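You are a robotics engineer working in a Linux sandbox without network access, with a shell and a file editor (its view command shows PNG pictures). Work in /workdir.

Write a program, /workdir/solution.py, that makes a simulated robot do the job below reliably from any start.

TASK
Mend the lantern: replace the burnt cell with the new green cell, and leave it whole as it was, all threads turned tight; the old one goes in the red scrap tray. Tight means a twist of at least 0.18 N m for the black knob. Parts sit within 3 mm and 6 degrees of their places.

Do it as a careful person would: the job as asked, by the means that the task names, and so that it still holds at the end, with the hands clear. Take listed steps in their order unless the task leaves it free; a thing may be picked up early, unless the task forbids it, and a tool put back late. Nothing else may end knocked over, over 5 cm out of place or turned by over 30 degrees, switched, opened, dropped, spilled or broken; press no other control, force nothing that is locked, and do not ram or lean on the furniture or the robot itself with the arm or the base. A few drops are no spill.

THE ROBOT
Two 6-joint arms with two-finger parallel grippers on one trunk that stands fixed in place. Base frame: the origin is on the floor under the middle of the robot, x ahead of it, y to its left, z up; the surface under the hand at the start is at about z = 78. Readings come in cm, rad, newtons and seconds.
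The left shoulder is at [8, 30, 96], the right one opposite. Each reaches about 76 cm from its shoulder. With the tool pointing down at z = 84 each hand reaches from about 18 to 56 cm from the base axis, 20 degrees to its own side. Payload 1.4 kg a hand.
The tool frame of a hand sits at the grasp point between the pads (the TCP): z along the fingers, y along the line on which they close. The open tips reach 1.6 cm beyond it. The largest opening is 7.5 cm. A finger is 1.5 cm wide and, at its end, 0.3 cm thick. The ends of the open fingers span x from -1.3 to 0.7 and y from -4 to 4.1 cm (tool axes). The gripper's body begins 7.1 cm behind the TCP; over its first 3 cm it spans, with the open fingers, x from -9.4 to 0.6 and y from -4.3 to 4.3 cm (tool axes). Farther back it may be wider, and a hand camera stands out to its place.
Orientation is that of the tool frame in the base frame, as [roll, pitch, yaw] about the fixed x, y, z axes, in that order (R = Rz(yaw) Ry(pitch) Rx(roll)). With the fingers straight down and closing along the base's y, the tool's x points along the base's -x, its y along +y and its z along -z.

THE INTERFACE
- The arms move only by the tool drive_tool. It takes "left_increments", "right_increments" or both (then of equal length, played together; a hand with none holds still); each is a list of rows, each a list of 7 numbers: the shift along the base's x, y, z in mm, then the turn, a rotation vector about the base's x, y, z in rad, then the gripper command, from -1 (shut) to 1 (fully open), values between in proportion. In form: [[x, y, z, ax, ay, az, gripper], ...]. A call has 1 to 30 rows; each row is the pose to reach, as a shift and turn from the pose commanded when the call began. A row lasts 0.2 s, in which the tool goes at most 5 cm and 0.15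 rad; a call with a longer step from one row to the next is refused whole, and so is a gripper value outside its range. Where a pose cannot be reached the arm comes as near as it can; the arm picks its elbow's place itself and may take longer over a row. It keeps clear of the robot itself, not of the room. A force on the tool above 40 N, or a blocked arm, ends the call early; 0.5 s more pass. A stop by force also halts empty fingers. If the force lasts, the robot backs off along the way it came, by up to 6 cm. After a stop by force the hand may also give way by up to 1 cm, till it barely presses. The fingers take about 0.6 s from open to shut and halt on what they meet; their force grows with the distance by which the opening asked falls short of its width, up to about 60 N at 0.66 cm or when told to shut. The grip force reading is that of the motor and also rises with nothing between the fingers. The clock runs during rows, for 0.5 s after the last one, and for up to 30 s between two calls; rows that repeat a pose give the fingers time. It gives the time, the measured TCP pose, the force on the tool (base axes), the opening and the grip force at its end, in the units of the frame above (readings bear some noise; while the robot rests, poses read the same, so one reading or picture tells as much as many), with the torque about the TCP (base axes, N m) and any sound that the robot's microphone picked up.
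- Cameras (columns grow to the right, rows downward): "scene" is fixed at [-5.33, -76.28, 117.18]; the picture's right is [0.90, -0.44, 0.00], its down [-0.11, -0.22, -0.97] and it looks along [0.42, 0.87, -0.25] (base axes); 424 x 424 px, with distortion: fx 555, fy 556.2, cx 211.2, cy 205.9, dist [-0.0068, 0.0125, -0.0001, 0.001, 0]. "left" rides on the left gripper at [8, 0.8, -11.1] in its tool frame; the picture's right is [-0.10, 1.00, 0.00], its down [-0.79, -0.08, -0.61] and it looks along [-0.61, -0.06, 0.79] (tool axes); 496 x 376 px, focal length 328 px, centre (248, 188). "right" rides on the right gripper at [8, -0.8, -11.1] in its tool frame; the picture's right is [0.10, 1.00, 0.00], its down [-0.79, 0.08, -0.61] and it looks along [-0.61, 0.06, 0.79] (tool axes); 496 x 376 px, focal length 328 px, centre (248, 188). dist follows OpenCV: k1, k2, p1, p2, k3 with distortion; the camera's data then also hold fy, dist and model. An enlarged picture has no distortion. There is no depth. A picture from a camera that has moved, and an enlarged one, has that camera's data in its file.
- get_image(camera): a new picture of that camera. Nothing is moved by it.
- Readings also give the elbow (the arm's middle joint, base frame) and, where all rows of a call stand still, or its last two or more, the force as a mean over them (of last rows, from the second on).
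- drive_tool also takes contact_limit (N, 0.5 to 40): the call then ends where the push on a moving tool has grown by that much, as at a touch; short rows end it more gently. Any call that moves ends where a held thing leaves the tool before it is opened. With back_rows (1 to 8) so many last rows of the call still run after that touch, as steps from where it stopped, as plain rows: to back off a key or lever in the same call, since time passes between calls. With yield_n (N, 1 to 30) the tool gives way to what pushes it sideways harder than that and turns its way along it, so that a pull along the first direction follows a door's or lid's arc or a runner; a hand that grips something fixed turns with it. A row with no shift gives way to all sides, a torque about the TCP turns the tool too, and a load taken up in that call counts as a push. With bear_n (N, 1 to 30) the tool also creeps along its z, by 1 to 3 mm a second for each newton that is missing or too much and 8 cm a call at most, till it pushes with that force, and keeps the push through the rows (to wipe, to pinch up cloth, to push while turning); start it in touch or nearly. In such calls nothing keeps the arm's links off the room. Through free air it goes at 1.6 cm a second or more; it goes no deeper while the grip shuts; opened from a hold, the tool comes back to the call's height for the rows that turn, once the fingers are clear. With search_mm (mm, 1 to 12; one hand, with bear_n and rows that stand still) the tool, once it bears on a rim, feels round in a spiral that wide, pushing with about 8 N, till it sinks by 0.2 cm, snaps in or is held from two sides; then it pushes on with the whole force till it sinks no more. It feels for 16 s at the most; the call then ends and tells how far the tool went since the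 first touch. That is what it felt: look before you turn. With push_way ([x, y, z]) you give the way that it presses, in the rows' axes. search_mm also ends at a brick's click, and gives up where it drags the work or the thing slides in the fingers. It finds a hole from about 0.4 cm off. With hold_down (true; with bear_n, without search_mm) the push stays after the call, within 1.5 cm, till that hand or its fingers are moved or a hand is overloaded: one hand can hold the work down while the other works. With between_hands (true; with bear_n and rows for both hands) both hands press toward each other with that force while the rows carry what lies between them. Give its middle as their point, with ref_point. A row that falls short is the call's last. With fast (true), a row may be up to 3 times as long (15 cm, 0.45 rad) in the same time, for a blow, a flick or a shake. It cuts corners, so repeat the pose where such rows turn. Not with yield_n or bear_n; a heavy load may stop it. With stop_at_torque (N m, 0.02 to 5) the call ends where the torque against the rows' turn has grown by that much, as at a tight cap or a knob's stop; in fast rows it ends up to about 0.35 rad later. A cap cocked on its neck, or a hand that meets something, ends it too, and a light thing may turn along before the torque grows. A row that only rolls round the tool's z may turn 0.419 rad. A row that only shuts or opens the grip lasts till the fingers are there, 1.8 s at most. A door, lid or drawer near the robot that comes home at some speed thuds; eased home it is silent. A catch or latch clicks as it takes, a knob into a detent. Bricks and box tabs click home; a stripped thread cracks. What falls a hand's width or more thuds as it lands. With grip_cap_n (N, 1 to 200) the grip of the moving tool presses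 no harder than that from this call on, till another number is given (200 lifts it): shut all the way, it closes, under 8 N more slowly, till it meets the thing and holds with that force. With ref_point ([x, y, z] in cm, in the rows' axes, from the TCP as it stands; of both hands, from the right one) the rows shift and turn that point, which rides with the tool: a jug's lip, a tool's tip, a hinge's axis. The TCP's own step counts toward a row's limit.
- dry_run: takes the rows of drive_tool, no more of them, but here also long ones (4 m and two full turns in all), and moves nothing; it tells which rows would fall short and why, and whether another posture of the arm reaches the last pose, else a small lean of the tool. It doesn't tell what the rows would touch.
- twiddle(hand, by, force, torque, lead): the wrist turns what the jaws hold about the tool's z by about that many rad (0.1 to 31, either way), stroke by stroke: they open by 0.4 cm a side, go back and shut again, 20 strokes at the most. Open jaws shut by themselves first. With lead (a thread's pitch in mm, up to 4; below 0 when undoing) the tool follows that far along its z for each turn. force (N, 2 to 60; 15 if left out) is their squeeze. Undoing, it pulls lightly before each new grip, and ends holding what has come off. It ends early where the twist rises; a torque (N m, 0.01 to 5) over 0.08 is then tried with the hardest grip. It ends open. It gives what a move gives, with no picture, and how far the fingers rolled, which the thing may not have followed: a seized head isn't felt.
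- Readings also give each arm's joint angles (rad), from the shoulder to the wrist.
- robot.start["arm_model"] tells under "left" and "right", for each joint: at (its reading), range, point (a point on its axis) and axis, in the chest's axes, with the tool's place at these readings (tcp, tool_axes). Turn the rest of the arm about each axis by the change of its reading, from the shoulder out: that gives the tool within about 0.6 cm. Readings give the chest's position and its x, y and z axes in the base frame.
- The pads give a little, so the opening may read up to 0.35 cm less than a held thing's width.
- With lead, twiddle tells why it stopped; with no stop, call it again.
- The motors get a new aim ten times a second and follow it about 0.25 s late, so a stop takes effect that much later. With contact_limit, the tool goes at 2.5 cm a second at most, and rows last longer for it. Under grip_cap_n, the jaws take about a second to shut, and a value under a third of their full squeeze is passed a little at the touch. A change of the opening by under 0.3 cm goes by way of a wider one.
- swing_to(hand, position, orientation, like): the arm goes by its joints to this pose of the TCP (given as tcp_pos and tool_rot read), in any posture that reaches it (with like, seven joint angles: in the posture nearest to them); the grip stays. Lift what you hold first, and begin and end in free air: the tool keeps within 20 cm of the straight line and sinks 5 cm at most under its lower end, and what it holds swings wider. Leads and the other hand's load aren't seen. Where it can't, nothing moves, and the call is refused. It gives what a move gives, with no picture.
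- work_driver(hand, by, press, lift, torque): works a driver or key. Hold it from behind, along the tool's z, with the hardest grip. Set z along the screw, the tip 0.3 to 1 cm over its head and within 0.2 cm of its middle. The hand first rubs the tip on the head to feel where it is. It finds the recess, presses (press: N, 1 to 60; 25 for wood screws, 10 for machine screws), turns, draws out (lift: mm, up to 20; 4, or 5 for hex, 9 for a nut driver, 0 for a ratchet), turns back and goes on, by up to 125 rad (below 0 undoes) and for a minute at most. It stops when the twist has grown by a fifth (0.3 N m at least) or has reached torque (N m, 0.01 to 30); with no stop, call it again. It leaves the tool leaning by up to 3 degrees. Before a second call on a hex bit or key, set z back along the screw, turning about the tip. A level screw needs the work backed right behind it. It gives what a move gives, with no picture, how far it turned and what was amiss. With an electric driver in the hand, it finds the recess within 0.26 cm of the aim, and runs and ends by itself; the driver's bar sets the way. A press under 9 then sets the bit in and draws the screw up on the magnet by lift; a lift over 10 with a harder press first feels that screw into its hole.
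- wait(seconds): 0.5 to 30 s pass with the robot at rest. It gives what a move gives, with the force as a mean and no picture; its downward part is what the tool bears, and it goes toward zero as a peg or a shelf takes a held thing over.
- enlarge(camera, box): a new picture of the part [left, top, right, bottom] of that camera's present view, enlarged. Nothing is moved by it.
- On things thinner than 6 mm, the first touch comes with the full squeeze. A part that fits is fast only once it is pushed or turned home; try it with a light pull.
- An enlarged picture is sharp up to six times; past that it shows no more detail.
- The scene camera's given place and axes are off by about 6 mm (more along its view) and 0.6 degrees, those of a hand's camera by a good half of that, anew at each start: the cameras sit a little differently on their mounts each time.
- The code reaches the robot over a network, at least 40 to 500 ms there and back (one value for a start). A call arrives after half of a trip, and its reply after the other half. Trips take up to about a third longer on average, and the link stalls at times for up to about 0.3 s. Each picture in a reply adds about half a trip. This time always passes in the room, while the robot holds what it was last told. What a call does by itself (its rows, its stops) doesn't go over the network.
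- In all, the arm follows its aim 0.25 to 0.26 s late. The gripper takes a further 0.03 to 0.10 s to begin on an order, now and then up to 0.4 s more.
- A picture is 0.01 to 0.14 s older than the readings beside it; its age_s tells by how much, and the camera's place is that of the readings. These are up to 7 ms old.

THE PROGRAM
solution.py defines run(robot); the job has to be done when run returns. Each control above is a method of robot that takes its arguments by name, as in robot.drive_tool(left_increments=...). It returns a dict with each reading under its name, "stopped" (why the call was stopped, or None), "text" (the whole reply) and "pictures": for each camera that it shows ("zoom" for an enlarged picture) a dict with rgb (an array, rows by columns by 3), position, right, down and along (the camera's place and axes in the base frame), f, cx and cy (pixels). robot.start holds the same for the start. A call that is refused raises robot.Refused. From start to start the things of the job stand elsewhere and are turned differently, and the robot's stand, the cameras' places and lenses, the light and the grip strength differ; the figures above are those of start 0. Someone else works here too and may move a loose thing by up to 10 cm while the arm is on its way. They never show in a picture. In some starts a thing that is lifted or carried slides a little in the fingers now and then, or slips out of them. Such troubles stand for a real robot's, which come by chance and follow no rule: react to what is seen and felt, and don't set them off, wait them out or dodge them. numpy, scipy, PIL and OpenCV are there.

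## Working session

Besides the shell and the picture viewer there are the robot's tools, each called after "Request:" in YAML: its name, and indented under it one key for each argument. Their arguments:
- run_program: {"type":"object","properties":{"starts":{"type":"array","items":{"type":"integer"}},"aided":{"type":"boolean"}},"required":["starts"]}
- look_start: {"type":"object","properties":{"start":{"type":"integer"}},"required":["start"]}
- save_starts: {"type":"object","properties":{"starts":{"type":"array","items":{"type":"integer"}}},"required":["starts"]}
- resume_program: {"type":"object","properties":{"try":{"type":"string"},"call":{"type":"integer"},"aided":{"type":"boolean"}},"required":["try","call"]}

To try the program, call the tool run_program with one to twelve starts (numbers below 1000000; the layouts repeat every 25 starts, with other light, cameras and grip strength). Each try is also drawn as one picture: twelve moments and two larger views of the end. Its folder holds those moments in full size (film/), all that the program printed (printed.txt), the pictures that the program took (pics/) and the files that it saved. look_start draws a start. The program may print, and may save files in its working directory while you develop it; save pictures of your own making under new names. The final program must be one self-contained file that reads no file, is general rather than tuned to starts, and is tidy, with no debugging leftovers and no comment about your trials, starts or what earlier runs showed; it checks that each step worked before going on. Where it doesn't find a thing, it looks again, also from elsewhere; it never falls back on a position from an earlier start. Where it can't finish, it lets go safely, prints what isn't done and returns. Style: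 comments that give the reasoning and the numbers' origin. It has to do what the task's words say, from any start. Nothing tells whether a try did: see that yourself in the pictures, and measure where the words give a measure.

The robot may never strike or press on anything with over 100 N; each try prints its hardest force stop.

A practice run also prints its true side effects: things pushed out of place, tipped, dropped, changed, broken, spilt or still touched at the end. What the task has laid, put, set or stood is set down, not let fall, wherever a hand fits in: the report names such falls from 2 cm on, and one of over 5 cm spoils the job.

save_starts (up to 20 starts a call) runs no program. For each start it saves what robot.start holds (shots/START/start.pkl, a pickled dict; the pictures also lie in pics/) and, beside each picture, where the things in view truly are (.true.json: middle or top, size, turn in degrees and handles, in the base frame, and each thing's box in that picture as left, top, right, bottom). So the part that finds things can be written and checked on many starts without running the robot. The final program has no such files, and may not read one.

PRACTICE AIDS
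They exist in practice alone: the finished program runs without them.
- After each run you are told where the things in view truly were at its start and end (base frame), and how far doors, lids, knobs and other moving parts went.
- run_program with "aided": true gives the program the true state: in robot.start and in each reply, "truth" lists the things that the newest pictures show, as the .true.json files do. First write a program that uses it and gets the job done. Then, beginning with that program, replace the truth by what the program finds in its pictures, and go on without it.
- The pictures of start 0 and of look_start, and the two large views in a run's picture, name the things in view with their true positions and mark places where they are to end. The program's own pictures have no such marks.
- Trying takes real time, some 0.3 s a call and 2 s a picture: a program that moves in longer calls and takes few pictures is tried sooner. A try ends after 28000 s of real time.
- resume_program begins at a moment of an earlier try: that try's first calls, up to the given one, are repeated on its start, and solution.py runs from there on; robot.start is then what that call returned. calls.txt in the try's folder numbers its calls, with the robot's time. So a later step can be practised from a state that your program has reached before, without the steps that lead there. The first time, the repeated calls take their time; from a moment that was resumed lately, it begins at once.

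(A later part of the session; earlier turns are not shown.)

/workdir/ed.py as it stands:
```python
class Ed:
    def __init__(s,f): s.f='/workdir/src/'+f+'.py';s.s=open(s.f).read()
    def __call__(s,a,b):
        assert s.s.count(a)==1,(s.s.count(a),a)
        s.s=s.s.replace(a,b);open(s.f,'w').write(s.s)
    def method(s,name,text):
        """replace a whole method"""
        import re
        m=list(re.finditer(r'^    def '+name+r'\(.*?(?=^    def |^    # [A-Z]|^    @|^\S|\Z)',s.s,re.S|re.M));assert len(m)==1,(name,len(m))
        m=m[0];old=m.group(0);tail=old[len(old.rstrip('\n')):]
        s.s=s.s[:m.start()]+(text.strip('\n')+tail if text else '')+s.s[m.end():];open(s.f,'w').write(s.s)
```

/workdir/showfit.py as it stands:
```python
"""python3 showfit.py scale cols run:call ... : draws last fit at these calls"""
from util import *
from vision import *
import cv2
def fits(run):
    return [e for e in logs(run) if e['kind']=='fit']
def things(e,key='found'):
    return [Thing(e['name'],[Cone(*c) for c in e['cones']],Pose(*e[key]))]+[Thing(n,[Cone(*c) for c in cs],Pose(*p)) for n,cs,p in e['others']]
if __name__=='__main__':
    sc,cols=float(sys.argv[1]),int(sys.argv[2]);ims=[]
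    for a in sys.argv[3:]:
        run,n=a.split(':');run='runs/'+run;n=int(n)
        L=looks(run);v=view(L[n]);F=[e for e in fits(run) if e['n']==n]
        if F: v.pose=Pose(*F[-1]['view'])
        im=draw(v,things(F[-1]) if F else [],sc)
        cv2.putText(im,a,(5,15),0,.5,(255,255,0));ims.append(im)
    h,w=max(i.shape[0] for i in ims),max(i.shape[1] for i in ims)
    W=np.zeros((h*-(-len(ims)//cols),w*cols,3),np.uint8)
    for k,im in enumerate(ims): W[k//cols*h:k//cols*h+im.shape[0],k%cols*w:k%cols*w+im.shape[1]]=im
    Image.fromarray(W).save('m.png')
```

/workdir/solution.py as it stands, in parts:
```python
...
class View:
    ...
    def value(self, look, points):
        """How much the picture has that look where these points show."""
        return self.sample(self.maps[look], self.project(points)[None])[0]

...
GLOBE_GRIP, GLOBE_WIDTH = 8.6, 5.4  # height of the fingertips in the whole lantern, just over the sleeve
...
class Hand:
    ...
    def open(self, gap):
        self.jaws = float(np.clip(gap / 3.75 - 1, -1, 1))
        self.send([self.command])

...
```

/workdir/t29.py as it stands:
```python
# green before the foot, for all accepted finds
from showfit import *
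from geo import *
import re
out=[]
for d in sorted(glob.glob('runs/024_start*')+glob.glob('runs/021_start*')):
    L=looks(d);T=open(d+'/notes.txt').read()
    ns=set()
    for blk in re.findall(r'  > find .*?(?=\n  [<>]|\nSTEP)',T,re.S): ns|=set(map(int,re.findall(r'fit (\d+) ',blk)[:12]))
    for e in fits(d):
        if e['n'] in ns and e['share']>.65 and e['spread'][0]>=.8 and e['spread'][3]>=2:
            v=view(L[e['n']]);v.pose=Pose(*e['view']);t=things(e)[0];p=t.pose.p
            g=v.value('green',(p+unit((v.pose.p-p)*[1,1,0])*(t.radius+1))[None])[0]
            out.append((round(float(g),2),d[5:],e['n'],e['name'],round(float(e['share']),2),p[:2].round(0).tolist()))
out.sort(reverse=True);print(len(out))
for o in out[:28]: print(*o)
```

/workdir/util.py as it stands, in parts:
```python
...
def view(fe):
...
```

```bash
cd /workdir && cat src/arm.py src/parts.py src/geo.py | head -c 29000
```

```text
from parts import *

# ------------------------------------------------------------------------------------------------
# The arm. Its readings come from the motors and put the tool some degrees off, so the true pose is
# reckoned from the joints and from a set of errors that is learnt by looking at the lantern.
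# Its joints stick, so each is aimed past its goal by as much as it has been found to trail.
# ------------------------------------------------------------------------------------------------

REAL_JOINTS = [0, 1, 3, 4, 5, 6]  # the third of the seven that are listed never moves
# The errors: joint offsets (rad); flex of the big and the wrist joints (rad per N m); height (cm)
# and tilt of the stand; the camera's mount (cm, rad); and, learnt with them, the lantern's x and y.
OFFSET, FLEX, STAND, MOUNT, SPOT = slice(0, 6), slice(6, 8), slice(8, 11), slice(11, 17), slice(17, 19)
# Means and spreads as measured on this type of arm. The first joint's offset only turns the whole
# scene, so it is held at nothing.
ERROR_MEAN = np.r_[np.zeros(6), 0.05 * DEG, 1.4 * DEG, 0.5, 0.3 * DEG, 1.2 * DEG, np.zeros(8)]
ERROR_SPREAD = np.r_[np.array([0.01, 1.5, 1.5, 5, 3, 4, 0.1, 0.6]) * DEG,
                     1.5, DEG, DEG, 0.25, 0.25, 0.35, [0.4 * DEG] * 3, 50, 50]
# The learnt flex also stands in for whatever else changes with posture, so it isn't trusted under a load.
LOAD_FLEX = np.repeat([0.055, 0.75], 3) * DEG  # measured by pressing on a fixed point
PLAY = np.array([0.22, 0.05, 0.05, 0.1, 0.12, 0.12]) * DEG  # half the backlash, measured by reversing
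STIFFNESS = np.array([80, 80, 80, 10, 10, 10.0])  # N m per rad by which a motor is short of its aim
FRICTION = np.array([8, 18, 18, 14, 14, 14]) * 1e-3  # rad by which a moving motor trails its aim
# Corners of a finger's outline as the camera sees it (tool axes, y from the pad), and the lowest
# corner of the fingertips when the tool leans back.
FINGER = np.array([[0.3, 1.1, -1.8], [0.63, 0.18, 1.6], [0.38, 0, 1.6], [-0.82, -0.02, 1.38], [-3.7, 0.08, -2.2]])
TIP = np.array([0.5, 0, 1.6])
# Balls (x, y, z, radius) that fill the gripper's body, its camera and the wrist, and one finger.
HAND_BALLS = np.array([(x, y, -9.6, 3) for x in (-2, -6.6) for y in (-3.5, 0, 3.5)]
                      + [(8.6, 0.8, -12, 3), (3.5, 0, -12, 2.5), (-4.4, 0, -13, 4), (-6, 0, -17, 5), (-4.4, 0, -24, 5)])
FINGER_BALLS = np.array([(-0.2, 0.3, 1, 0.7), (-1, 0.7, -1, 1.3), (-1.8, 1.2, -3.5, 2), (-3, 1.5, -6, 2.5)])


class Trouble(Exception):
    """A step didn't go as planned."""


class Chain:
    """The kinematics of an arm, as its motors know them."""

    def __init__(self, model, chest):
        self.zero, self.range = (np.array(model[k])[REAL_JOINTS] for k in ("at", "range"))
        self.points = chest(np.array(model["point"])[REAL_JOINTS])
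        self.axes = np.array([unit(chest.R @ a) for a in np.array(model["axis"])[REAL_JOINTS]])
        u, _, v = np.linalg.svd(np.array(model["tool_axes"]).T)
        self.tool = chest @ Pose(model["tcp"], u @ v)

    def forward(self, q):
        """Tool pose, Jacobian, and a point on each joint's axis."""
        R, t, points, axes = np.eye(3), np.zeros(3), np.zeros((6, 3)), np.zeros((6, 3))
        for j in range(6):
            points[j], axes[j] = R @ self.points[j] + t, R @ self.axes[j]
            R = R @ rot(self.axes[j] * (q[j] - self.zero[j]))
            t = points[j] - R @ self.points[j]
        tool = Pose(t, R) @ self.tool
        return tool, np.vstack([np.cross(axes, tool.p - points).T, axes.T]), points

    def commanded(self, q):
        """The pose that aims the motors at these angles, kept a degree inside their ranges."""
        return self.forward(np.clip(q, *(self.range + [DEG, -DEG]).T))[0]

    def inverse(self, goal, q):
        """Joint angles near q for a pose, and by how much (about cm) they miss it."""
        weight = np.array([1, 1, 1, 20, 20, 20.0])
        for _ in range(30):
            tool, J, _ = self.forward(q)
            miss = np.r_[goal.p - tool.p, rotvec(goal.R @ tool.R.T)] * weight
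            if np.linalg.norm(miss) < 1e-3:
                break
            J = J * weight[:, None]
            step = np.linalg.solve(J.T @ J + 0.05 * np.eye(6), J.T @ miss)
            q = np.clip(q + step * min(1, 0.4 / np.abs(step).max()), *self.range.T)
        return q, np.linalg.norm(miss)

    def loads(self, q, press):
        """Joint torques (N m) from the links' weight, and those it takes to press down with the tool."""
        tool, J, p = self.forward(q)
        centres = np.array([p[0], (p[1] + p[2]) / 2, (p[2] + p[3]) / 2, (p[3] + p[4]) / 2, p[5], tool([-3.5, 0, -9])])
        kg = np.array([0, 1.4, 1.0, 0.45, 0.4, 0.6])  # estimates; the learnt flex makes up for their scale
        moments = np.array([kg[j:] @ (centres[j:] - p[j]) for j in range(6)]) / 100
        return (np.cross(moments, -9.81 * UP) * J[3:].T).sum(1), -J[2] * press / 100


class Hand:
    def __init__(self, robot, side, start):
        self.robot, self.side = robot, side
        self.chain = Chain(start["arm_model"][side], Pose(start["chest position"], np.array(start["chest axes"]).T))
        self.shoulder = self.chain.points[0]
        self.q = self.posture = np.array(start[side + "_joint angles"])[REAL_JOINTS]
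        self.errors, self.cov = ERROR_MEAN.copy(), np.diag(ERROR_SPREAD ** 2)
        self.drag = np.array([-FRICTION, FRICTION])  # when moving down and up
        self.slack, self.press, self.jaws, self.astray = np.zeros(6), 0.0, 1.0, False
        self.take(start)
        self.command = self.read
        self.wide = View(start["pictures"][side])
        self.bracket = self.read.inv() @ self.wide.read

    def take(self, reply):
        side = self.side
        self.reply, self.gap, self.twist = reply, reply[side + "_finger_gap"], reply[side + "_ft_torque"][2]
        self.read = Pose(reply[side + "_tcp_pos"], Rotation.from_euler("xyz", reply[side + "_tool_rot"]).as_matrix())
        # The joints are worked out from the read pose, so that a command made from them has no bias.
        q = self.chain.inverse(self.read, np.array(reply[side + "_joint angles"])[REAL_JOINTS])[0]
        self.slack = np.clip(self.slack + self.q - q, -PLAY, PLAY)
        self.q = q

    # Where the tool truly is

    def stand(self, errors):
        dz, *tilt = errors[STAND]
        return Pose(UP * dz).turned(rot([*tilt, 0]), self.shoulder + UP * dz)

    def bend(self, q, press, errors):
        weight, pressing = self.chain.loads(q, press)
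        return errors[OFFSET] + np.repeat(errors[FLEX], 3) * weight - LOAD_FLEX * pressing

    def tool_at(self, q, press, errors):
        return self.stand(errors) @ self.chain.forward(q + self.bend(q, press, errors))[0]

    def tool(self, errors=None):
        return self.tool_at(self.q + self.slack, self.press, self.errors if errors is None else errors)

    def motors(self, goal, q, press=0.0):
        """Motor angles for a true pose, and how far (rad) they keep from the limits; below 0 it's out of reach."""
        for _ in range(2):
            bend = self.bend(q, press, self.errors)
            links, miss = self.chain.inverse(self.stand(self.errors).inv() @ goal, q + bend)
            q = links - bend
        # The wrist's pitch is kept from its last 8 degrees, where the gripper nears the forearm.
        low, high = self.chain.range.T
        trunk = (np.linalg.norm((goal.p - self.shoulder)[:2]) - 15) / 20  # nearer than 15 cm, the arm meets it
        return q, min(np.min([q - low, high - [0, 0, 0, 0.14, 0, 0] - q]), trunk) - 10 * miss

    def reaches(self, *goals, spare=0.03):
        return all(self.motors(goal, self.posture)[1] > spare for goal in goals)

    def balls(self, gap):
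        fingers = FINGER_BALLS + [0, gap / 2, 0, 0]
        return np.vstack([HAND_BALLS, fingers, fingers * [1, -1, 1, 1]])

    def aimed(self, point, yaw, lean, what=TIP):
        """Tool pose that puts a point of the tool there; yaw counts from the way that leads from the shoulder."""
        R = turn(heading(point - self.shoulder) + yaw) @ rot([0, -lean * DEG, 0]) @ np.diag([-1.0, 1, -1])
        return Pose(point - R @ what, R)

    # Moving

    def send(self, commands, **options):
        """Plays motor-side poses as rows."""
        rows, last = [], self.command
        for goal in commands:
            steps = max(np.linalg.norm(goal.p - last.p) / 5, np.linalg.norm(rotvec(goal.R @ last.R.T)) / 0.15)
            n = int(steps / (2.9 if options.get("fast") else 0.97)) + 1
            rows += [last.toward(goal, (k + 1) / n) for k in range(n)]
            last = goal
        for first in range(0, len(rows), 30):
            part, origin = rows[first:first + 30], self.command
            increments = [[*map(float, (r.p - origin.p) * 10), *map(float, rotvec(r.R @ origin.R.T)), self.jaws]
                          for r in part]
            self.take(self.robot.drive_tool(**{self.side + "_increments": increments}, **options))
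            self.command = part[-1]
            if self.reply["stopped"] or "out of reach" in self.reply["text"]:
                self.command, self.astray = self.read, True
                raise Trouble(f"the arm was stopped: {self.reply['stopped'] or 'out of reach'}")

    def follow(self, goals, press=0.0, rest=2, **options):
        """Takes the true tool through these poses, pressing down with so many N, or bearing a load below 0."""
        before = self.q
        q, way, commands = self.q + self.slack, np.zeros(6), []
        for goal in goals:
            wanted, spare = self.motors(goal, q, press)
            if spare < -3:
                raise Trouble(f"the {self.side} arm cannot reach {goal.p.round(1)}")
            # A joint is neither started nor reversed for less than the 1.5 mrad that a slip takes it;
            # one that is to stay is aimed at the middle of its dead band.
            moves = (np.abs(wanted - q) > 0.0015) | ((wanted - q) * way > 0)
            way, q = np.where(moves, np.sign(wanted - q), way), np.where(moves, wanted, q)
            aim = np.where(way == 0, before + self.drag.mean(0), q + way * PLAY + np.where(way > 0, *self.drag[::-1]))
            commands.append(self.chain.commanded(aim + self.chain.loads(q, press)[1] / STIFFNESS))
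        free, self.press = not (press or self.press), press
        self.send(commands + commands[-1:] * rest, **options)
        if free and not self.astray:
            for j in np.flatnonzero((self.q - before) * way > 0.003):
                k = int(way[j] > 0)
                self.drag[k, j] += 0.6 * np.clip(aim[j] - self.q[j] - self.drag[k, j], -0.006, 0.006)
            self.drag = np.clip(self.drag, [-1.7 * FRICTION, 0.3 * FRICTION], [-0.3 * FRICTION, 1.7 * FRICTION])

    def go(self, *goals, step=3.0, **options):
        """Straight from pose to pose, at so many cm a row, and slower at the end."""
        rows = line([self.tool(), *goals], step)
        if len(rows) > 2:
            rows[-1:] = [rows[-2].toward(rows[-1], share) for share in (0.6, 0.9, 1)]
        self.follow(rows, **options)

    def settle(self, goal, within=0.12, tries=2):
        """Goes to a pose, and again if stick and slip left the tool more than so many cm off."""
        for _ in range(tries):
            here = self.tool()
            if np.linalg.norm((here.p - goal.p) * [1, 1, 0.5]) < within and angle(here.axis, goal.axis) < 1:
                break
            self.go(goal, step=1.5)

    def relax(self):
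        """Stops pushing, and stays where it is."""
        self.press = 0.0
        self.send([self.chain.commanded(self.q + self.drag.mean(0))])

    def find_command(self):
        """A stop leaves the commanded pose unknown by the joints' dead band. To and fro in free air tells it."""
        misses = []
        for way, drag in zip((-1, 1), self.drag):
            aim = self.q + 0.04 * way + drag
            self.send([self.chain.commanded(aim)] * 4)
            misses.append(aim - drag - self.q)
        self.command, self.astray = self.chain.forward(aim - np.mean(misses, 0))[0], False

    def open(self, gap):
        self.jaws = float(np.clip(gap / 3.75 - 1, -1, 1))
        self.send([self.command])

    def shut(self, force):
        self.jaws = -1.0
        self.send([self.command], grip_cap_n=force)

    # Looking and learning

    @staticmethod
    def mounted(errors):
        return Pose(errors[MOUNT][:3], rot(errors[MOUNT][3:]))

    @property
    def eye(self):
        """The camera's pose in the tool's frame."""
        return self.bracket @ self.mounted(self.errors)

    def camera(self, view, errors):
        # An enlarged picture has axes of its own, but the mount's error is the same.
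        return self.tool(errors) @ self.bracket @ self.mounted(errors) @ (self.read @ self.bracket).inv() @ view.read

    def look(self, point=None, radius=None):
        """A picture, or an enlarged one of so many cm round a point."""
        tool, wide = self.tool(), self.wide
        if point is None:
            picture = self.robot.get_image(camera=self.side)["pictures"][self.side]
        else:
            camera, size = tool @ self.eye, np.array([wide.w, wide.h])
            box = size * np.clip(2 * radius * wide.f[0] / np.linalg.norm(point - camera.p) / wide.h, 1 / 6, 1)
            corner = np.clip(wide.project(point, camera) - box / 2, 0, size - box)
            box = np.r_[corner, corner + box].astype(int).tolist()
            picture = self.robot.enlarge(camera=self.side, box=box)["pictures"]["zoom"]
        view = View(picture)
        view.pose = self.camera(view, self.errors)
        # The fingers and the gripper's front, drawn 1.5 mm too large, are masked out.
        finger = np.array([(0.8, -0.15, 1.8), (-1, -0.15, 1.6), (0.8, 0.4, 1.8), (0.9, -0.2, -6), (0.9, 3.2, -6),
                           (-9, -0.2, -6)]) + [0, self.gap / 2, 0]
        for shape in (finger, finger * [1, -1, 1], list(product((0.9, -9.4), (-7, 7), [-6]))):
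            cv2.fillConvexPoly(view.covered, cv2.convexHull(view.project(tool(shape)).round().astype(np.int32)), 1)
        return view

    def learn(self, miss):
        """Iterated Kalman update; miss(errors) is a residual in units of its own spread."""
        x, prior = self.errors.copy(), self.errors
        for _ in range(2):
            r = miss(x)
            J = np.array([miss(x + e * 1e-4) - r for e in np.eye(len(x))]).T / 1e-4
            gain = self.cov @ J.T @ np.linalg.inv(J @ self.cov @ J.T + np.eye(len(r)))
            x = prior - gain @ (r + J @ (prior - x))
        self.errors, self.cov = x, self.cov - gain @ J @ self.cov

    def learn_mount(self, view):
        """Finds how the camera sits from where the open fingers show. Tells whether they were found."""
        points, ways = [], []
        for side in (-1, 1):
            corners = (FINGER + [0, self.gap / 2, 0]) * [1, side, 1]
            for a, b, n in zip(corners, corners[1:], (12, 3, 6, 12)):
                points.append(np.linspace(a, b, n + 2)[1:-1])
                ways.append(np.tile(unit(a - b) * side, (n, 1)))
        points, ways = np.vstack(points), np.vstack(ways)

        def pixels(mount, shift=0.0):
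            return view.project(points + shift, self.bracket @ Pose(mount[:3], rot(mount[3:])))

        mount = self.errors[MOUNT].copy()
        for reach in (16, 12, 8, 5, 3, 2):
            uv = pixels(mount)
            normals = (pixels(mount, ways * 0.01) - uv)[:, ::-1] * [1, -1]
            normals /= np.linalg.norm(normals, axis=1)[:, None]
            offsets, strength = view.edges(uv, normals, np.full(len(uv), "dark"), reach)
            J = np.array([((pixels(mount + e * 1e-4) - uv) * normals).sum(1) / 1e-4 for e in np.eye(6)]).T
            change = robust(J, offsets, strength, 2 * ERROR_SPREAD[MOUNT], mount, reach)
            mount += change
        good = (np.abs(offsets - J @ change) < 0.7) & (strength > 0.08)
        found = min(side.mean() for side in np.split(good, 2)) > 0.55
        if found:
            self.learn(lambda x: ((pixels(x[MOUNT]) - uv) * normals).sum(1)[good] - offsets[good])
        return found

    def learn_upright(self, view, pose, height):
        """Learns from the lantern, seen with this pose, which in truth stands upright on the board."""
        seen = view.pose.inv() @ pose

        def miss(errors):  # a fit is good to 1 mm at the height where most is seen, and to 0.3 degrees
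            found = self.camera(view, errors) @ seen
            return np.r_[(found(UP * height) - at(errors[SPOT], BOARD_Z + height)) / 0.1, found.axis[:2] / (0.3 * DEG)]

        self.learn(miss)
        view.pose = self.camera(view, self.errors)
        return view.pose @ seen

    def doubt_spot(self, spread):
        """The lantern may have moved by so many cm."""
        self.cov[SPOT, SPOT] += np.eye(2) * spread ** 2
from vision import *

# ------------------------------------------------------------------------------------------------
# The parts, in cm from each one's own foot. These are the lantern's measures, taken from close-up
# pictures; a rounded edge is drawn a little short, as it shows.
# ------------------------------------------------------------------------------------------------

BOARD_Z = 78.8  # top of the rework board
BODY = [Cone(0, 0.3, 3.6, 3.6, "green"), Cone(0.3, 0.6, 3.6, 2.99, "green"), Cone(0.6, 4.68, 2.99, 2.99, "green", True),
        Cone(4.68, 5.0, 2.7, 2.62, "green", bore=2.5)]
ROD = [Cone(5.0, 13.7, 0.3, 0.3, "any"), Cone(13.7, 14.68, 0.275, 0.275, "any"), Cone(14.68, 14.8, 0.275, 0.19, "any")]
TOWER = [Cone(0.03, 2.78, 2.99, 2.99, "green", True), Cone(2.78, 7.0, 2.7, 2.7, None)]  # with the clear globe on it
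HAT = [Cone(0, 0.3, 2.4, 2.4, None), Cone(0.3, 0.5, 3.5, 3.5, "green"), Cone(0.5, 1.15, 3.5, 1.2, "green"),
       Cone(1.15, 2.23, 1.2, 1.2, "green", True)]
KNOB = [Cone(0, 1.42, 1.39, 1.39, "dark", True), Cone(1.42, 1.6, 1.39, 0.5, "dark")]
# A cell's can, the silver band and the rim above it, and the ring and button of its terminal.
GREEN_CELL = [Cone(z0, z1, r, r, "green", True) for z0, z1, r in
              ((0.03, 5.63, 0.92), (5.63, 6.25, 0.92), (6.25, 6.37, 0.9), (6.37, 6.38, 0.58), (6.38, 6.48, 0.37))]
ANY_CELL = [Cone(0.03, 6.37, 0.92, 0.92, "any")]
ROD_TOP = 14.8
WELL = np.array([1.45, 0, 0.45])  # a cell's foot in the lantern; the other well lies opposite
BUTTON = np.array([3.05, 0, 2.95])  # middle of the black button on the body's side
WHOLE, STRIPPED = 2.4, 1.4  # the lantern's weight (N), from how far the arm sags under it
TRAY_FLOOR, TRAY_RIM = 0.4, 3.5  # above the board
GLOBE_GRIP, GLOBE_WIDTH = 8.6, 5.4  # height of the fingertips in the whole lantern, just over the sleeve
PITCH, THREAD = 0.1, 6 * 360  # of the knob's thread (cm), and its length (degrees)
"""Mends the lantern, with the left arm alone.

The knob, the hat and the light tower come off and are stood on the board. The burnt cell goes to the
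tray and the new one into its well. Then all goes back on, and the knob is turned tight.

Lengths are in cm, in the base frame. The tool's yaw counts from the way that leads from the shoulder,
and its lean from straight down, with the fingers pointing away from the shoulder; both are in degrees.
"""

from collections import namedtuple
from contextlib import suppress
from itertools import islice, product
from operator import itemgetter

import cv2
import numpy as np
from scipy.spatial.transform import Rotation

UP = np.array([0.0, 0.0, 1.0])
DEG = np.pi / 180


def unit(v):
    return v / np.linalg.norm(v)


def rot(v):
    """Rotation matrix of a rotation vector."""
    return cv2.Rodrigues(np.array(v, float))[0]


def rotvec(R):
    return Rotation.from_matrix(R).as_rotvec()


def turn(degrees):
    """Rotation about the vertical, anticlockwise from above."""
    return rot(UP * np.radians(degrees))


def swing(a, b):
    """Rotation vector of the shortest turn from direction a to direction b."""
    c = np.cross(a, b)
    s = np.linalg.norm(c)
    return c * (np.arctan2(s, a @ b) / s) if s > 1e-9 else np.zeros(3)


def angle(a, b):
    return np.degrees(np.linalg.norm(swing(unit(a), unit(b))))


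def wrap(degrees):
    return (degrees + 180.0) % 360.0 - 180.0


def heading(v):
    return np.degrees(np.arctan2(v[1], v[0]))


def at(xy, z):
    return np.array([xy[0], xy[1], z], float)


def across(axis):
    """Two unit vectors square to an axis."""
    e = unit(np.cross(axis, [0.0, 1.0, 0.0] if abs(axis[1]) < 0.9 else [1.0, 0.0, 0.0]))
    return e, np.cross(axis, e)


class Pose:
    """A rigid placement: x -> R x + p."""

    def __init__(self, p=(0, 0, 0), R=np.eye(3)):
        self.p, self.R = np.array(p, float), np.array(R, float)

    def __call__(self, x):
        return np.asarray(x, float) @ self.R.T + self.p

    def __matmul__(self, other):
        return Pose(self(other.p), self.R @ other.R)

    def inv(self):
        return Pose(-self.R.T @ self.p, self.R.T)

    @property
    def axis(self):
        return self.R[:, 2]

    @property
    def yaw(self):
        return heading(self.R[:, 0])

    def shifted(self, d):
        return Pose(self.p + d, self.R)

    def raised(self, h):
        """Slid along its own axis."""
        return self.shifted(self.axis * h)

    def turned(self, R, about):
        return Pose(about + R @ (self.p - about), R @ self.R)

    def toward(self, other, share):
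        return Pose(self.p + (other.p - self.p) * share,
                    rot(rotvec(other.R @ self.R.T) * share) @ self.R)


def line(poses, step):
    """Poses along the straight lines between these, at most so many cm and 0.11 rad apart."""
    rows = []
    for a, b in zip(poses, poses[1:]):
        n = int(max(np.linalg.norm(b.p - a.p) / step, np.linalg.norm(rotvec(b.R @ a.R.T)) / 0.11)) + 1
        rows += [a.toward(b, (k + 1) / n) for k in range(n)]
    return rows
```

```bash
cd /workdir && cat src/vision.py; cat build.py; cat sims.sh
```

```text
from geo import *

# ------------------------------------------------------------------------------------------------
# Seeing. Everything that is handled is round, so it is modelled as a stack of cones, and its pose
# is found by laying the stack's outline on the edges in a picture.
# ------------------------------------------------------------------------------------------------

# look: what tells its edge from the surroundings ("green", "dark", "any" contrast, or None for
# none); shaded: its edges also show against its own colour; bore: radius of an opening at its top.
Cone = namedtuple("Cone", "z0 z1 r0 r1 look shaded bore", defaults=(False, 0.0))
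NEAR = 4  # px; so near to where an edge belongs, any contrast is taken for it


def lifted(cones, h):
    return [c._replace(z0=c.z0 + h, z1=c.z1 + h) for c in cones]


def looking(cones, look):
    return [c._replace(look=look) for c in cones]


class Thing:
    def __init__(self, name, cones, pose=None):
        self.name, self.cones, self.pose = name, cones, pose

    def placed(self, pose):
        return Thing(self.name, self.cones, pose)

    def swollen(self, by):
        cones = [Cone(c.z0 - by, c.z1 + by, c.r0 + by, c.r1 + by, c.look) for c in self.cones]
        return Thing(self.name, cones, self.pose)

    @property
    def height(self):
        return max(c.z1 for c in self.cones)

    @property
    def radius(self):
        return max(max(c.r0, c.r1) for c in self.cones)

    def distance(self, points):
        """How far points are from it, with each cone taken for a cylinder."""
        x = self.pose.inv()(points)
        out, z = np.hypot(x[:, 0], x[:, 1]), x[:, 2]
        return np.min([np.hypot(np.maximum(out - max(c.r0, c.r1), 0), z - z.clip(c.z0, c.z1)) for c in self.cones], 0)

    def hides(self, eye, points, look=None):
        """Which lines of sight pass through it (through its cones of one look, if that is given)."""
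        inverse = self.pose.inv()
        o = inverse(eye)
        d = inverse(points) - o
        dz = np.where(np.abs(d[:, 2]) < 1e-6, 1e-6, d[:, 2])
        hidden = np.zeros(len(points), bool)
        for c in self.cones:
            if look and c.look != look:
                continue
            t0, t1 = (c.z0 - o[2]) / dz, (c.z1 - o[2]) / dz
            near, far = np.maximum(np.minimum(t0, t1), 0), np.minimum(np.maximum(t0, t1), 1)
            # A t^2 + 2 B t + C is negative where the line is inside the cone.
            taper = (c.r1 - c.r0) / (c.z1 - c.z0)
            r, dr = c.r0 + taper * (o[2] - c.z0), taper * d[:, 2]
            A, B, C = (d[:, :2] ** 2).sum(1) - dr ** 2, d[:, :2] @ o[:2] - r * dr, o[:2] @ o[:2] - r ** 2
            deepest = np.clip(-B / np.where(np.abs(A) < 1e-9, 1e-9, A), near, np.maximum(near, far))
            inside = np.min([A * t * t + 2 * B * t + C for t in (near, far, deepest)], 0) < 0
            hidden |= (near < far) & inside & (np.hypot(*(o[:2] + t1[:, None] * d[:, :2]).T) >= c.bore)
        return hidden

    def outline(self, eye, others=(), shading=False, step=0.2):
        """Points of its outline as seen from the eye, their outward normals, and their looks."""
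        o = self.pose.inv()(eye)
        rows, owners = [], []
        for c in self.cones:
            if c.look is None:
                continue
            for r, z in ((c.r0, c.z0), (c.r1, c.z1)):
                a = np.linspace(0, 2 * np.pi, max(16, int(2 * np.pi * r / step)), endpoint=False)
                out = np.c_[np.cos(a), np.sin(a), 0 * a]
                rows.append(np.c_[out * r + UP * z, np.cross(UP, out), out])
            grazing = (c.r0 + (c.r1 - c.r0) * (o[2] - c.z0) / (c.z1 - c.z0)) / np.hypot(*o[:2])
            n = int((c.z1 - c.z0) / step)
            for side in (-1, 1) if abs(grazing) < 1 and n else ():
                a = np.arctan2(o[1], o[0]) + side * np.arccos(grazing)
                out = np.array([np.cos(a), np.sin(a), 0])
                low, high = out * c.r0 + UP * c.z0, out * c.r1 + UP * c.z1
                line = low + np.outer((np.arange(n) + 0.5) / n, high - low)
                rows.append(np.c_[line, np.tile(np.r_[unit(high - low), out], (n, 1))])
            owners += [c] * (sum(map(len, rows)) - len(owners))
        rows, looks = np.vstack(rows), np.array([c.look for c in owners])
        points, along, out = self.pose(rows[:, :3]), rows[:, 3:6] @ self.pose.R.T, rows[:, 6:] @ self.pose.R.T
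        normals = np.cross(points - eye, along)
        normals *= (np.sign((normals * out).sum(1) + 1e-12) / np.linalg.norm(normals, axis=1))[:, None]
        # An edge shows if nothing stands before it; before its own colour it shows by shading only.
        keep, inner = np.ones(len(points), bool), np.zeros(len(points), bool)
        behind = eye + 3 * (points + 0.1 * normals - eye)
        for thing in (self, *others):
            keep &= ~thing.hides(eye, points + 0.02 * normals)
            for look in set(looks):
                inner |= (looks == look) & thing.hides(eye, behind, look)
        keep &= ~inner | [shading and c.shaded for c in owners]
        return points[keep], normals[keep], np.where(inner, "shade", looks)[keep]


class View:
    """A picture with its camera; pose is where the camera is believed to be, read where it is told to be."""

    def __init__(self, picture):
        u, _, v = np.linalg.svd(np.array([picture["right"], picture["down"], picture["along"]], float).T)
        self.pose = self.read = Pose(picture["position"], u @ v)
        self.f = np.array([picture["f"], picture.get("fy", picture["f"])], float)
        self.centre = np.array([picture["cx"], picture["cy"]]) - 0.5  # counted from a pixel's middle
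        self.rgb = np.asarray(picture["rgb"], np.float32)
        self.h, self.w = self.rgb.shape[:2]
        if "dist" in picture:
            lens = np.vstack([np.c_[np.diag(self.f), self.centre], [0, 0, 1]])
            self.rgb = cv2.undistort(self.rgb, lens, np.array(picture["dist"], float))
        self.covered = np.zeros((self.h, self.w), np.uint8)  # by the gripper itself
        self.sharp = cv2.GaussianBlur(self.rgb, (0, 0), 0.5)
        # Ratios and logarithms, so that the light's strength drops out; the added constants keep
        # the grain of dark pixels down. A clear edge is a step of 0.2 to 0.5 in any of them.
        soft = cv2.GaussianBlur(self.rgb, (0, 0), 0.8)
        r, g, b = np.moveaxis(soft, 2, 0)
        light = soft.mean(2) + 15
        self.maps = {"green": (g - (r + b) / 2) / light, "red": (r - np.maximum(g, b) - np.abs(g - b)) / light,
                     "dark": -0.45 * np.log(soft.max(2) + 12), "any": 0.3 * np.log(soft + 12)}

    def project(self, points, pose=None):
        pose = pose or self.pose
        x = (np.asarray(points) - pose.p) @ pose.R
        return x[..., :2] / np.maximum(x[..., 2:], 1e-3) * self.f + self.centre

    def ray(self, uv):
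        return np.concatenate([(uv - self.centre) / self.f, np.ones(uv.shape[:-1] + (1,))], -1) @ self.pose.R.T

    def shows(self, uv):
        inside = ((uv > 3) & (uv < [self.w - 4, self.h - 4])).all(-1)
        u, v = np.moveaxis(np.where(inside[..., None], uv, 0).round().astype(int), -1, 0)
        return inside & (self.covered[v, u] == 0)

    def sample(self, image, uv):
        uv = np.clip(uv, -1, 1e4).astype(np.float32)
        return cv2.remap(image, uv[..., 0], uv[..., 1], cv2.INTER_LINEAR, borderMode=cv2.BORDER_REPLICATE)

    def value(self, look, points):
        """How much the picture has that look where these points show."""
        return self.sample(self.maps[look], self.project(points)[None])[0]

    def step(self, look, inner, outer):
        """How much more the picture has that look at the inner than at the outer pixels."""
        image = self.maps["any" if look == "shade" else look]
        change = self.sample(image, inner) - self.sample(image, outer)
        return np.linalg.norm(change, axis=2) if image.ndim == 3 else change

    def edges(self, uv, normals, looks, reach):
        """Along each normal, how far off (px) the nearest clear edge of that look lies, and its strength."""
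        shifts = np.arange(-reach - 1, reach + 1.01, 0.5)
        offsets, strength = np.zeros(len(uv)), np.zeros(len(uv))
        for look in set(looks):
            mine = looks == look
            n = normals[mine, None]
            lines = [uv[mine, None] + shifts[:, None] * n + aside * n[..., ::-1] * [1, -1] for aside in (-1.5, 0, 1.5)]
            steps, plain = (np.mean([self.step(kind, line - n, line + n) for line in lines], 0)
                            for kind in (look, "any"))
            if reach <= NEAR:
                steps = np.maximum(steps, plain / 2)
            best = np.argmax(np.minimum(steps, 0.25 + 0.2 * steps) * np.exp(-0.5 * (shifts / reach) ** 2), 1)
            # The maps aren't linear in the light and would shift the edge; the plain colours don't.
            slope = np.linalg.norm(sum(self.sample(self.sharp, line - n) - self.sample(self.sharp, line + n)
                                       for line in lines), axis=2)
            peak = np.argmax(slope * (np.abs(shifts - shifts[best, None]) <= 1.5), 1).clip(1, len(shifts) - 2)
            rows = np.arange(len(peak))
            a, b, c = (slope[rows, peak + k] for k in (-1, 0, 1))
            offsets[mine] = shifts[peak] + 0.5 * np.clip((a - c) / np.minimum(2 * (a - 2 * b + c), -1e-6), -1, 1)
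            strength[mine] = steps[rows, best]
        return offsets, strength

    def outline(self, thing, others, shading=False):
        """The part of a thing's outline that is in the picture."""
        points, normals, looks = thing.outline(self.pose.p, others, shading)
        shown = self.shows(self.project(points))
        return points[shown], normals[shown], looks[shown]

    def match(self, points, normals, looks, margin):
        """Scores, from 0 to 1, of many outlines (rows): the contrast between just inside and just outside."""
        inner, outer = (self.project(points + side * margin * normals) for side in (-1, 1))
        seen = self.shows(inner) & self.shows(outer)
        total = sum((np.clip(self.step(look, inner[:, looks == look], outer[:, looks == look]) / 0.2, 0, 1)
                     * seen[:, looks == look]).sum(1) for look in set(looks))
        return total / np.maximum(seen.sum(1), 0.7 * len(looks) + 1)

    def fit(self, thing, others, spread, aside=None):
        """The thing's pose in this picture, and the share of its outline that is then found on edges.

        spread: how far off the pose it has may be: ahead, aside and up (cm), in pitch and roll (degrees).
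        """
        up = thing.pose.axis
        ahead = unit(np.cross(self.pose.R[:, 0] if aside is None else aside, up))
        axes, spread = np.array([ahead, np.cross(up, ahead), up]), np.array(spread) * [1, 1, 1, DEG, DEG]
        points, normals, looks = self.outline(thing, others)
        if len(points) < 12:
            return thing.pose, 0.0
        # Things nearby offer wrong edges, so the fit starts from the pose it has and from the best
        # few of a grid of shifts, and the best ending is kept.
        margin = max(0.1, spread[:3].max() / 4)
        grid = np.array(list(product(*(np.arange(-n, n + 1) * margin for n in (2 * spread[:3] / margin).astype(int)))))
        some = slice(None, None, len(points) // 100 + 1)
        score = self.match(points[some] + (grid @ axes)[:, None], normals[some], looks[some], margin)
        score *= np.exp(-0.03 * ((grid / spread[:3]) ** 2).sum(1))
        starts = [np.zeros(3)] + [shift for shift in peaks(grid, score, 2.5 * margin, 2) if shift.any()]
        reach = 1.5 * margin * self.f[0] / np.linalg.norm(points.mean(0) - self.pose.p)
        return max((self.refine(thing, others, axes, spread, shift, reach) for shift in starts), key=lambda r: r[0])[1:]

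    def refine(self, thing, others, axes, spread, shift, first_reach):
        middle = UP * (thing.height + min(c.z0 for c in thing.cones)) / 2
        pose, tilts = thing.pose.shifted(shift @ axes), axes[[1, 0]]
        for reach in np.r_[np.geomspace(np.clip(first_reach, 5, 14), 3, 4), 2.5, 2.5]:
            points, normals, looks = self.outline(thing.placed(pose), others, reach <= NEAR)
            if np.sum(looks != "shade") < 12:
                return -np.inf, thing.pose, 0.0
            uv = self.project(points)
            ways = (normals @ self.pose.R)[:, :2]
            flat = np.linalg.norm(ways, axis=1)
            offsets, strength = self.edges(uv, ways / flat[:, None], looks, reach)
            pixels_per_cm = self.f[0] / ((points - self.pose.p) @ self.pose.axis) / flat
            J = np.c_[normals @ axes.T, np.cross(points - pose(middle), normals) @ tilts.T] * pixels_per_cm[:, None]
            gone = np.r_[axes @ (pose(middle) - thing.pose(middle)), tilts @ swing(thing.pose.axis, pose.axis)]
            change = robust(J, offsets, strength, spread, gone, reach)
            pose = pose.turned(rot(change[3:] @ tilts), pose(middle)).shifted(change[:3] @ axes)
        miss, found = np.abs(offsets - J @ change), strength > 0.07
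        merit = np.mean(found * np.exp(-0.5 * miss ** 2)) - 0.005 * np.sum(((gone + change) / spread) ** 2)
        return merit, pose, np.mean((found & (miss < 1.3))[looks != "shade"])

    def search(self, thing, feet, margin):
        """The few of many places on one level where the thing, standing upright, suits the picture best."""
        eye = self.pose.p
        feet = feet[self.shows(self.project(feet + UP * thing.height / 2))]
        if not len(feet):
            return []
        # One outline serves for all places, once it is turned to face the camera.
        away = feet[:, :2] - eye[:2]
        distance = np.linalg.norm(away, axis=1)
        points, normals, looks = thing.placed(Pose()).outline(
            np.array([-np.median(distance), 0, eye[2] - feet[0, 2]]), step=thing.radius / 4)
        ahead = np.c_[away / distance[:, None], np.zeros(len(feet))]
        axes = np.stack([ahead, np.cross(UP, ahead), np.tile(UP, (len(feet), 1))], 1)
        score = self.match(feet[:, None] + points @ axes, normals @ axes, looks, margin)
        return peaks(feet, score, 2 * thing.radius, 4, 0.45)


def peaks(places, score, apart, count, least=0.0):
    found = []
    while len(found) < count and score.max() > least:
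        found.append(places[np.argmax(score)])
        score = score * (np.linalg.norm(places - found[-1], axis=1) > apart)
    return found


def robust(J, offsets, strength, spread, gone, reach):
    """Least squares for edge offsets (px), with faint and stray edges weighted down."""
    change, prior = np.zeros(J.shape[1]), np.diag(spread ** -2.0)
    for scale in (reach, reach / 2, max(0.6, reach / 4), max(0.5, reach / 5)):
        # Neighbouring edge points err together, so each counts as if it were 2 px off.
        weight = np.clip((strength - 0.03) / 0.08, 0, 1) / (1 + ((offsets - J @ change) / scale) ** 2) ** 2 / 4
        change = np.linalg.solve(J.T @ (J * weight[:, None]) + prior, J.T @ (weight * offsets) - prior @ gone)
    return change
import sys,re
out=''
cp=[a for a in sys.argv[1:] if a.endswith('.pkl')]
for f in [a for a in sys.argv[1:] if a not in cp]:
    s=open('src/'+f+'.py').read()
    s=re.sub(r'^from (geo|vis0|vision|arm|devlog|parts|job) import \*\n','',s,flags=re.M)
    out+=s.strip('\n')+'\n\n\n'
if cp:
    import pickle;print('resume at call',pickle.load(open(cp[0],'rb'))['n']);out=out.replace('RESUME=None','RESUME=pickle.loads(%r)'%open(cp[0],'rb').read())
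open('solution.py','w').write(out.rstrip('\n')+'\n')
cd /workdir; echo "$@" | tr ' ' '\n' | OMP_NUM_THREADS=1 OPENBLAS_NUM_THREADS=1 xargs -P2 -I{} sh -c 'python3 sim2.py {} > /tmp/so{}.txt 2>&1'
for s in "$@"; do echo "== $s $(grep -v '^grip' /tmp/so$s.txt | tail -3 | cut -c1-110 | tr '\n' ' ')"; grep -E 'TROUBLE|< work_spot|TIGHT WAY|< span' /tmp/sim$s/notes.txt | sed 's/ rise.*//; s/\(span [0-9]* [0-9]*\).*/\1/' | sh nv.sh | uniq | head -24 | tr '\n' ';'; echo; done
```

```bash
cd /workdir && sed -i 's/^for o in out\[:28\]: print(\*o)/on=[o for o in out if o[5][0]<58]\nprint(len(on))\nfor o in on[:25]: print(*o)\nimport numpy as np\nprint(np.percentile([o[0] for o in on],[0,10,50,90,100]))/' t29.py && timeout 500 python3 t29.py | cut -c1-120
```

```text
187
181
0.34 024_start170 308 new cell 0.78 [27.0, 57.0]
0.32 024_start170 310 new cell 0.69 [27.0, 55.0]
0.31 024_start170 348 new cell 0.8 [27.0, 58.0]
0.31 024_start155 23 new cell 0.84 [23.0, -19.0]
0.3 024_start164 23 new cell 0.67 [24.0, -4.0]
0.29 024_start170 340 new cell 0.86 [24.0, -17.0]
0.29 024_start170 340 new cell 0.83 [22.0, -12.0]
0.29 024_start170 340 new cell 0.78 [22.0, -13.0]
0.29 024_start170 23 new cell 0.85 [25.0, -20.0]
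0.29 024_start152 23 new cell 0.65 [24.0, -13.0]
0.29 021_start140 29 new cell 0.8 [22.0, -9.0]
0.29 021_start130 23 new cell 0.85 [23.0, -20.0]
0.28 024_start174 25 new cell 0.85 [23.0, -17.0]
0.28 024_start174 25 new cell 0.85 [23.0, -19.0]
0.28 024_start170 314 new cell 0.86 [25.0, -20.0]
0.28 024_start170 314 new cell 0.86 [24.0, -17.0]
0.28 024_start170 23 new cell 0.85 [24.0, -18.0]
0.28 024_start170 23 new cell 0.8 [22.0, -13.0]
0.28 024_start165 29 new cell 0.86 [24.0, -14.0]
0.28 024_start165 23 new cell 0.82 [25.0, -6.0]
0.28 024_start164 29 new cell 0.85 [24.0, -15.0]
0.28 024_start161 25 new cell 0.85 [23.0, -18.0]
0.28 024_start161 25 new cell 0.82 [24.0, -21.0]
0.28 024_start154 23 new cell 0.66 [25.0, -7.0]
0.28 021_start143 23 new cell 0.86 [25.0, -6.0]
[0.01 0.02 0.03 0.28 0.34]
```

```bash
cd /workdir && cat >> t29.py <<'E'
print('---')
for o in [o for o in out if o[0]<0.27][:40]: print(*o)
print('on board with high:',[o for o in out if o[0]>.12 and o[5][0]>29])
E
timeout 500 python3 t29.py | sed -n '/---/,$p' | cut -c1-600; python3 build.py geo vision parts arm job dev; sh sims.sh 4 19 | cut -c1-500
```

```text
---
0.26 024_start174 31 new cell 0.77 [26.0, 57.0]
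0.26 024_start170 314 new cell 0.76 [22.0, -12.0]
0.26 024_start164 23 new cell 0.84 [25.0, -6.0]
0.26 024_start154 7 lantern 0.96 [48.0, 15.0]
0.26 021_start140 29 new cell 0.84 [25.0, -17.0]
0.26 021_start135 27 new cell 0.82 [22.0, -15.0]
0.25 024_start152 23 new cell 0.85 [24.0, -16.0]
0.25 021_start140 23 new cell 0.77 [25.0, -7.0]
0.24 024_start170 340 new cell 0.84 [25.0, -20.0]
0.24 024_start170 29 new cell 0.69 [27.0, 57.0]
0.24 021_start139 23 new cell 0.73 [25.0, -6.0]
0.12 021_start142 27 new cell 0.82 [49.0, 18.0]
0.06 021_start142 264 new cell 0.83 [49.0, 18.0]
0.05 021_start142 25 new cell 0.86 [42.0, -43.0]
0.04 024_start170 308 new cell 0.65 [26.0, 55.0]
0.04 024_start161 33 new cell 0.73 [40.0, -5.0]
0.04 021_start134 497 lantern 0.93 [37.0, 23.0]
0.04 021_start129 7 lantern 0.96 [47.0, 15.0]
0.04 021_start125 297 light tower 0.72 [42.0, 28.0]
0.04 021_start125 23 new cell 0.94 [28.0, -1.0]
0.04 021_start125 23 new cell 0.93 [29.0, -2.0]
0.04 021_start125 23 new cell 0.93 [28.0, -1.0]
0.04 021_start125 7 lantern 0.95 [45.0, 12.0]
0.04 021_start125 5 lantern 0.96 [46.0, 13.0]
0.03 024_start174 33 new cell 0.84 [55.0, -8.0]
0.03 024_start174 7 lantern 0.95 [49.0, 10.0]
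0.03 024_start170 21 new cell 0.81 [63.0, 1.0]
0.03 024_start170 9 lantern 0.88 [47.0, 11.0]
0.03 024_start170 7 lantern 0.93 [48.0, 11.0]
0.03 024_start169 25 new cell 0.84 [48.0, 22.0]
0.03 024_start169 23 new cell 0.73 [48.0, 22.0]
0.03 024_start169 23 new cell 0.73 [48.0, 22.0]
0.03 024_start169 9 lantern 0.96 [48.0, 15.0]
0.03 024_start169 7 lantern 0.96 [48.0, 15.0]
0.03 024_start168 5 lantern 0.93 [48.0, 21.0]
0.03 024_start165 7 lantern 0.9 [48.0, 21.0]
0.03 024_start161 33 new cell 0.79 [40.0, -4.0]
0.03 024_start161 31 new cell 0.95 [25.0, 57.0]
0.03 024_start155 31 new cell 0.98 [51.0, -14.0]
0.03 024_start155 27 new cell 0.91 [26.0, 55.0]
on board with high: [(0.26, '024_start154', 7, 'lantern', 0.96, [48.0, 15.0])]
== 4 The lantern is mended. t 1066.0 cpu 48 turns -0.08 [{'name': 'black knob', 'centre': [48.5, 15.1, 92.6], 'yaw': 0}, {'name': 'lantern 
 < work_spot [42. 29. 78.8]; < span 50 15; < span 80 15; < span 45 15;
== 19 The lantern is mended. t 1024.1 cpu 45 turns -0.07 [{'name': 'black knob', 'centre': [48.3, 14.9, 92.6], 'yaw': 0}, {'name': 'lantern 
 < work_spot [41. 17. 78.8]; < span 55 15; < span 80 15; < span 50 15;
```

```bash
cd /workdir && python3 showfit.py 1 2 024_start154:7 024_start161:31 | cut -c1-200
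```

```text
(no output)
```

View /workdir/m.png

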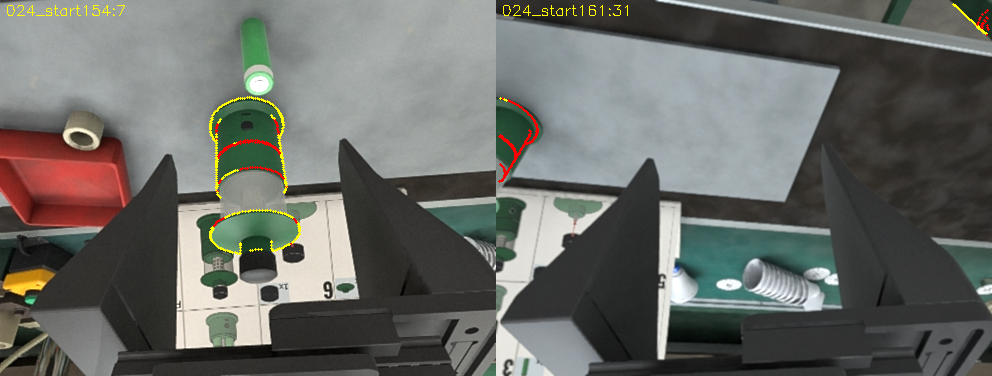

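```bash
cd /workdir && cat > e11.py <<'E'
from ed import Ed
r=Ed('job')
r('''            endless = view.value("green", before[None])[0] > 0.15
''','''            endless = thing.radius < 1 and view.value("green", before[None])[0] > 0.15
''')
r('''        The bench's legs are green too, so the search keeps near the board, once that is known.
''','''        The bench's legs are as slim and green as a cell, so the search keeps near the board, once that
        is known, and a cell has to end at its foot.
''')
r=Ed('parts')
r('''GLOBE_GRIP, GLOBE_WIDTH = 8.6, 5.4  # height of the fingertips in the whole lantern, just over the sleeve''','''GLOBE_GRIP = 8.6  # height of the fingertips on the globe in the whole lantern: just over the sleeve''')
E
python3 e11.py; grep -n GLOBE_WIDTH src/*.py; python3 build.py geo vision parts arm job dev && python3 -c "import ast;ast.parse(open('solution.py').read())"
```

```text
(no output)
```

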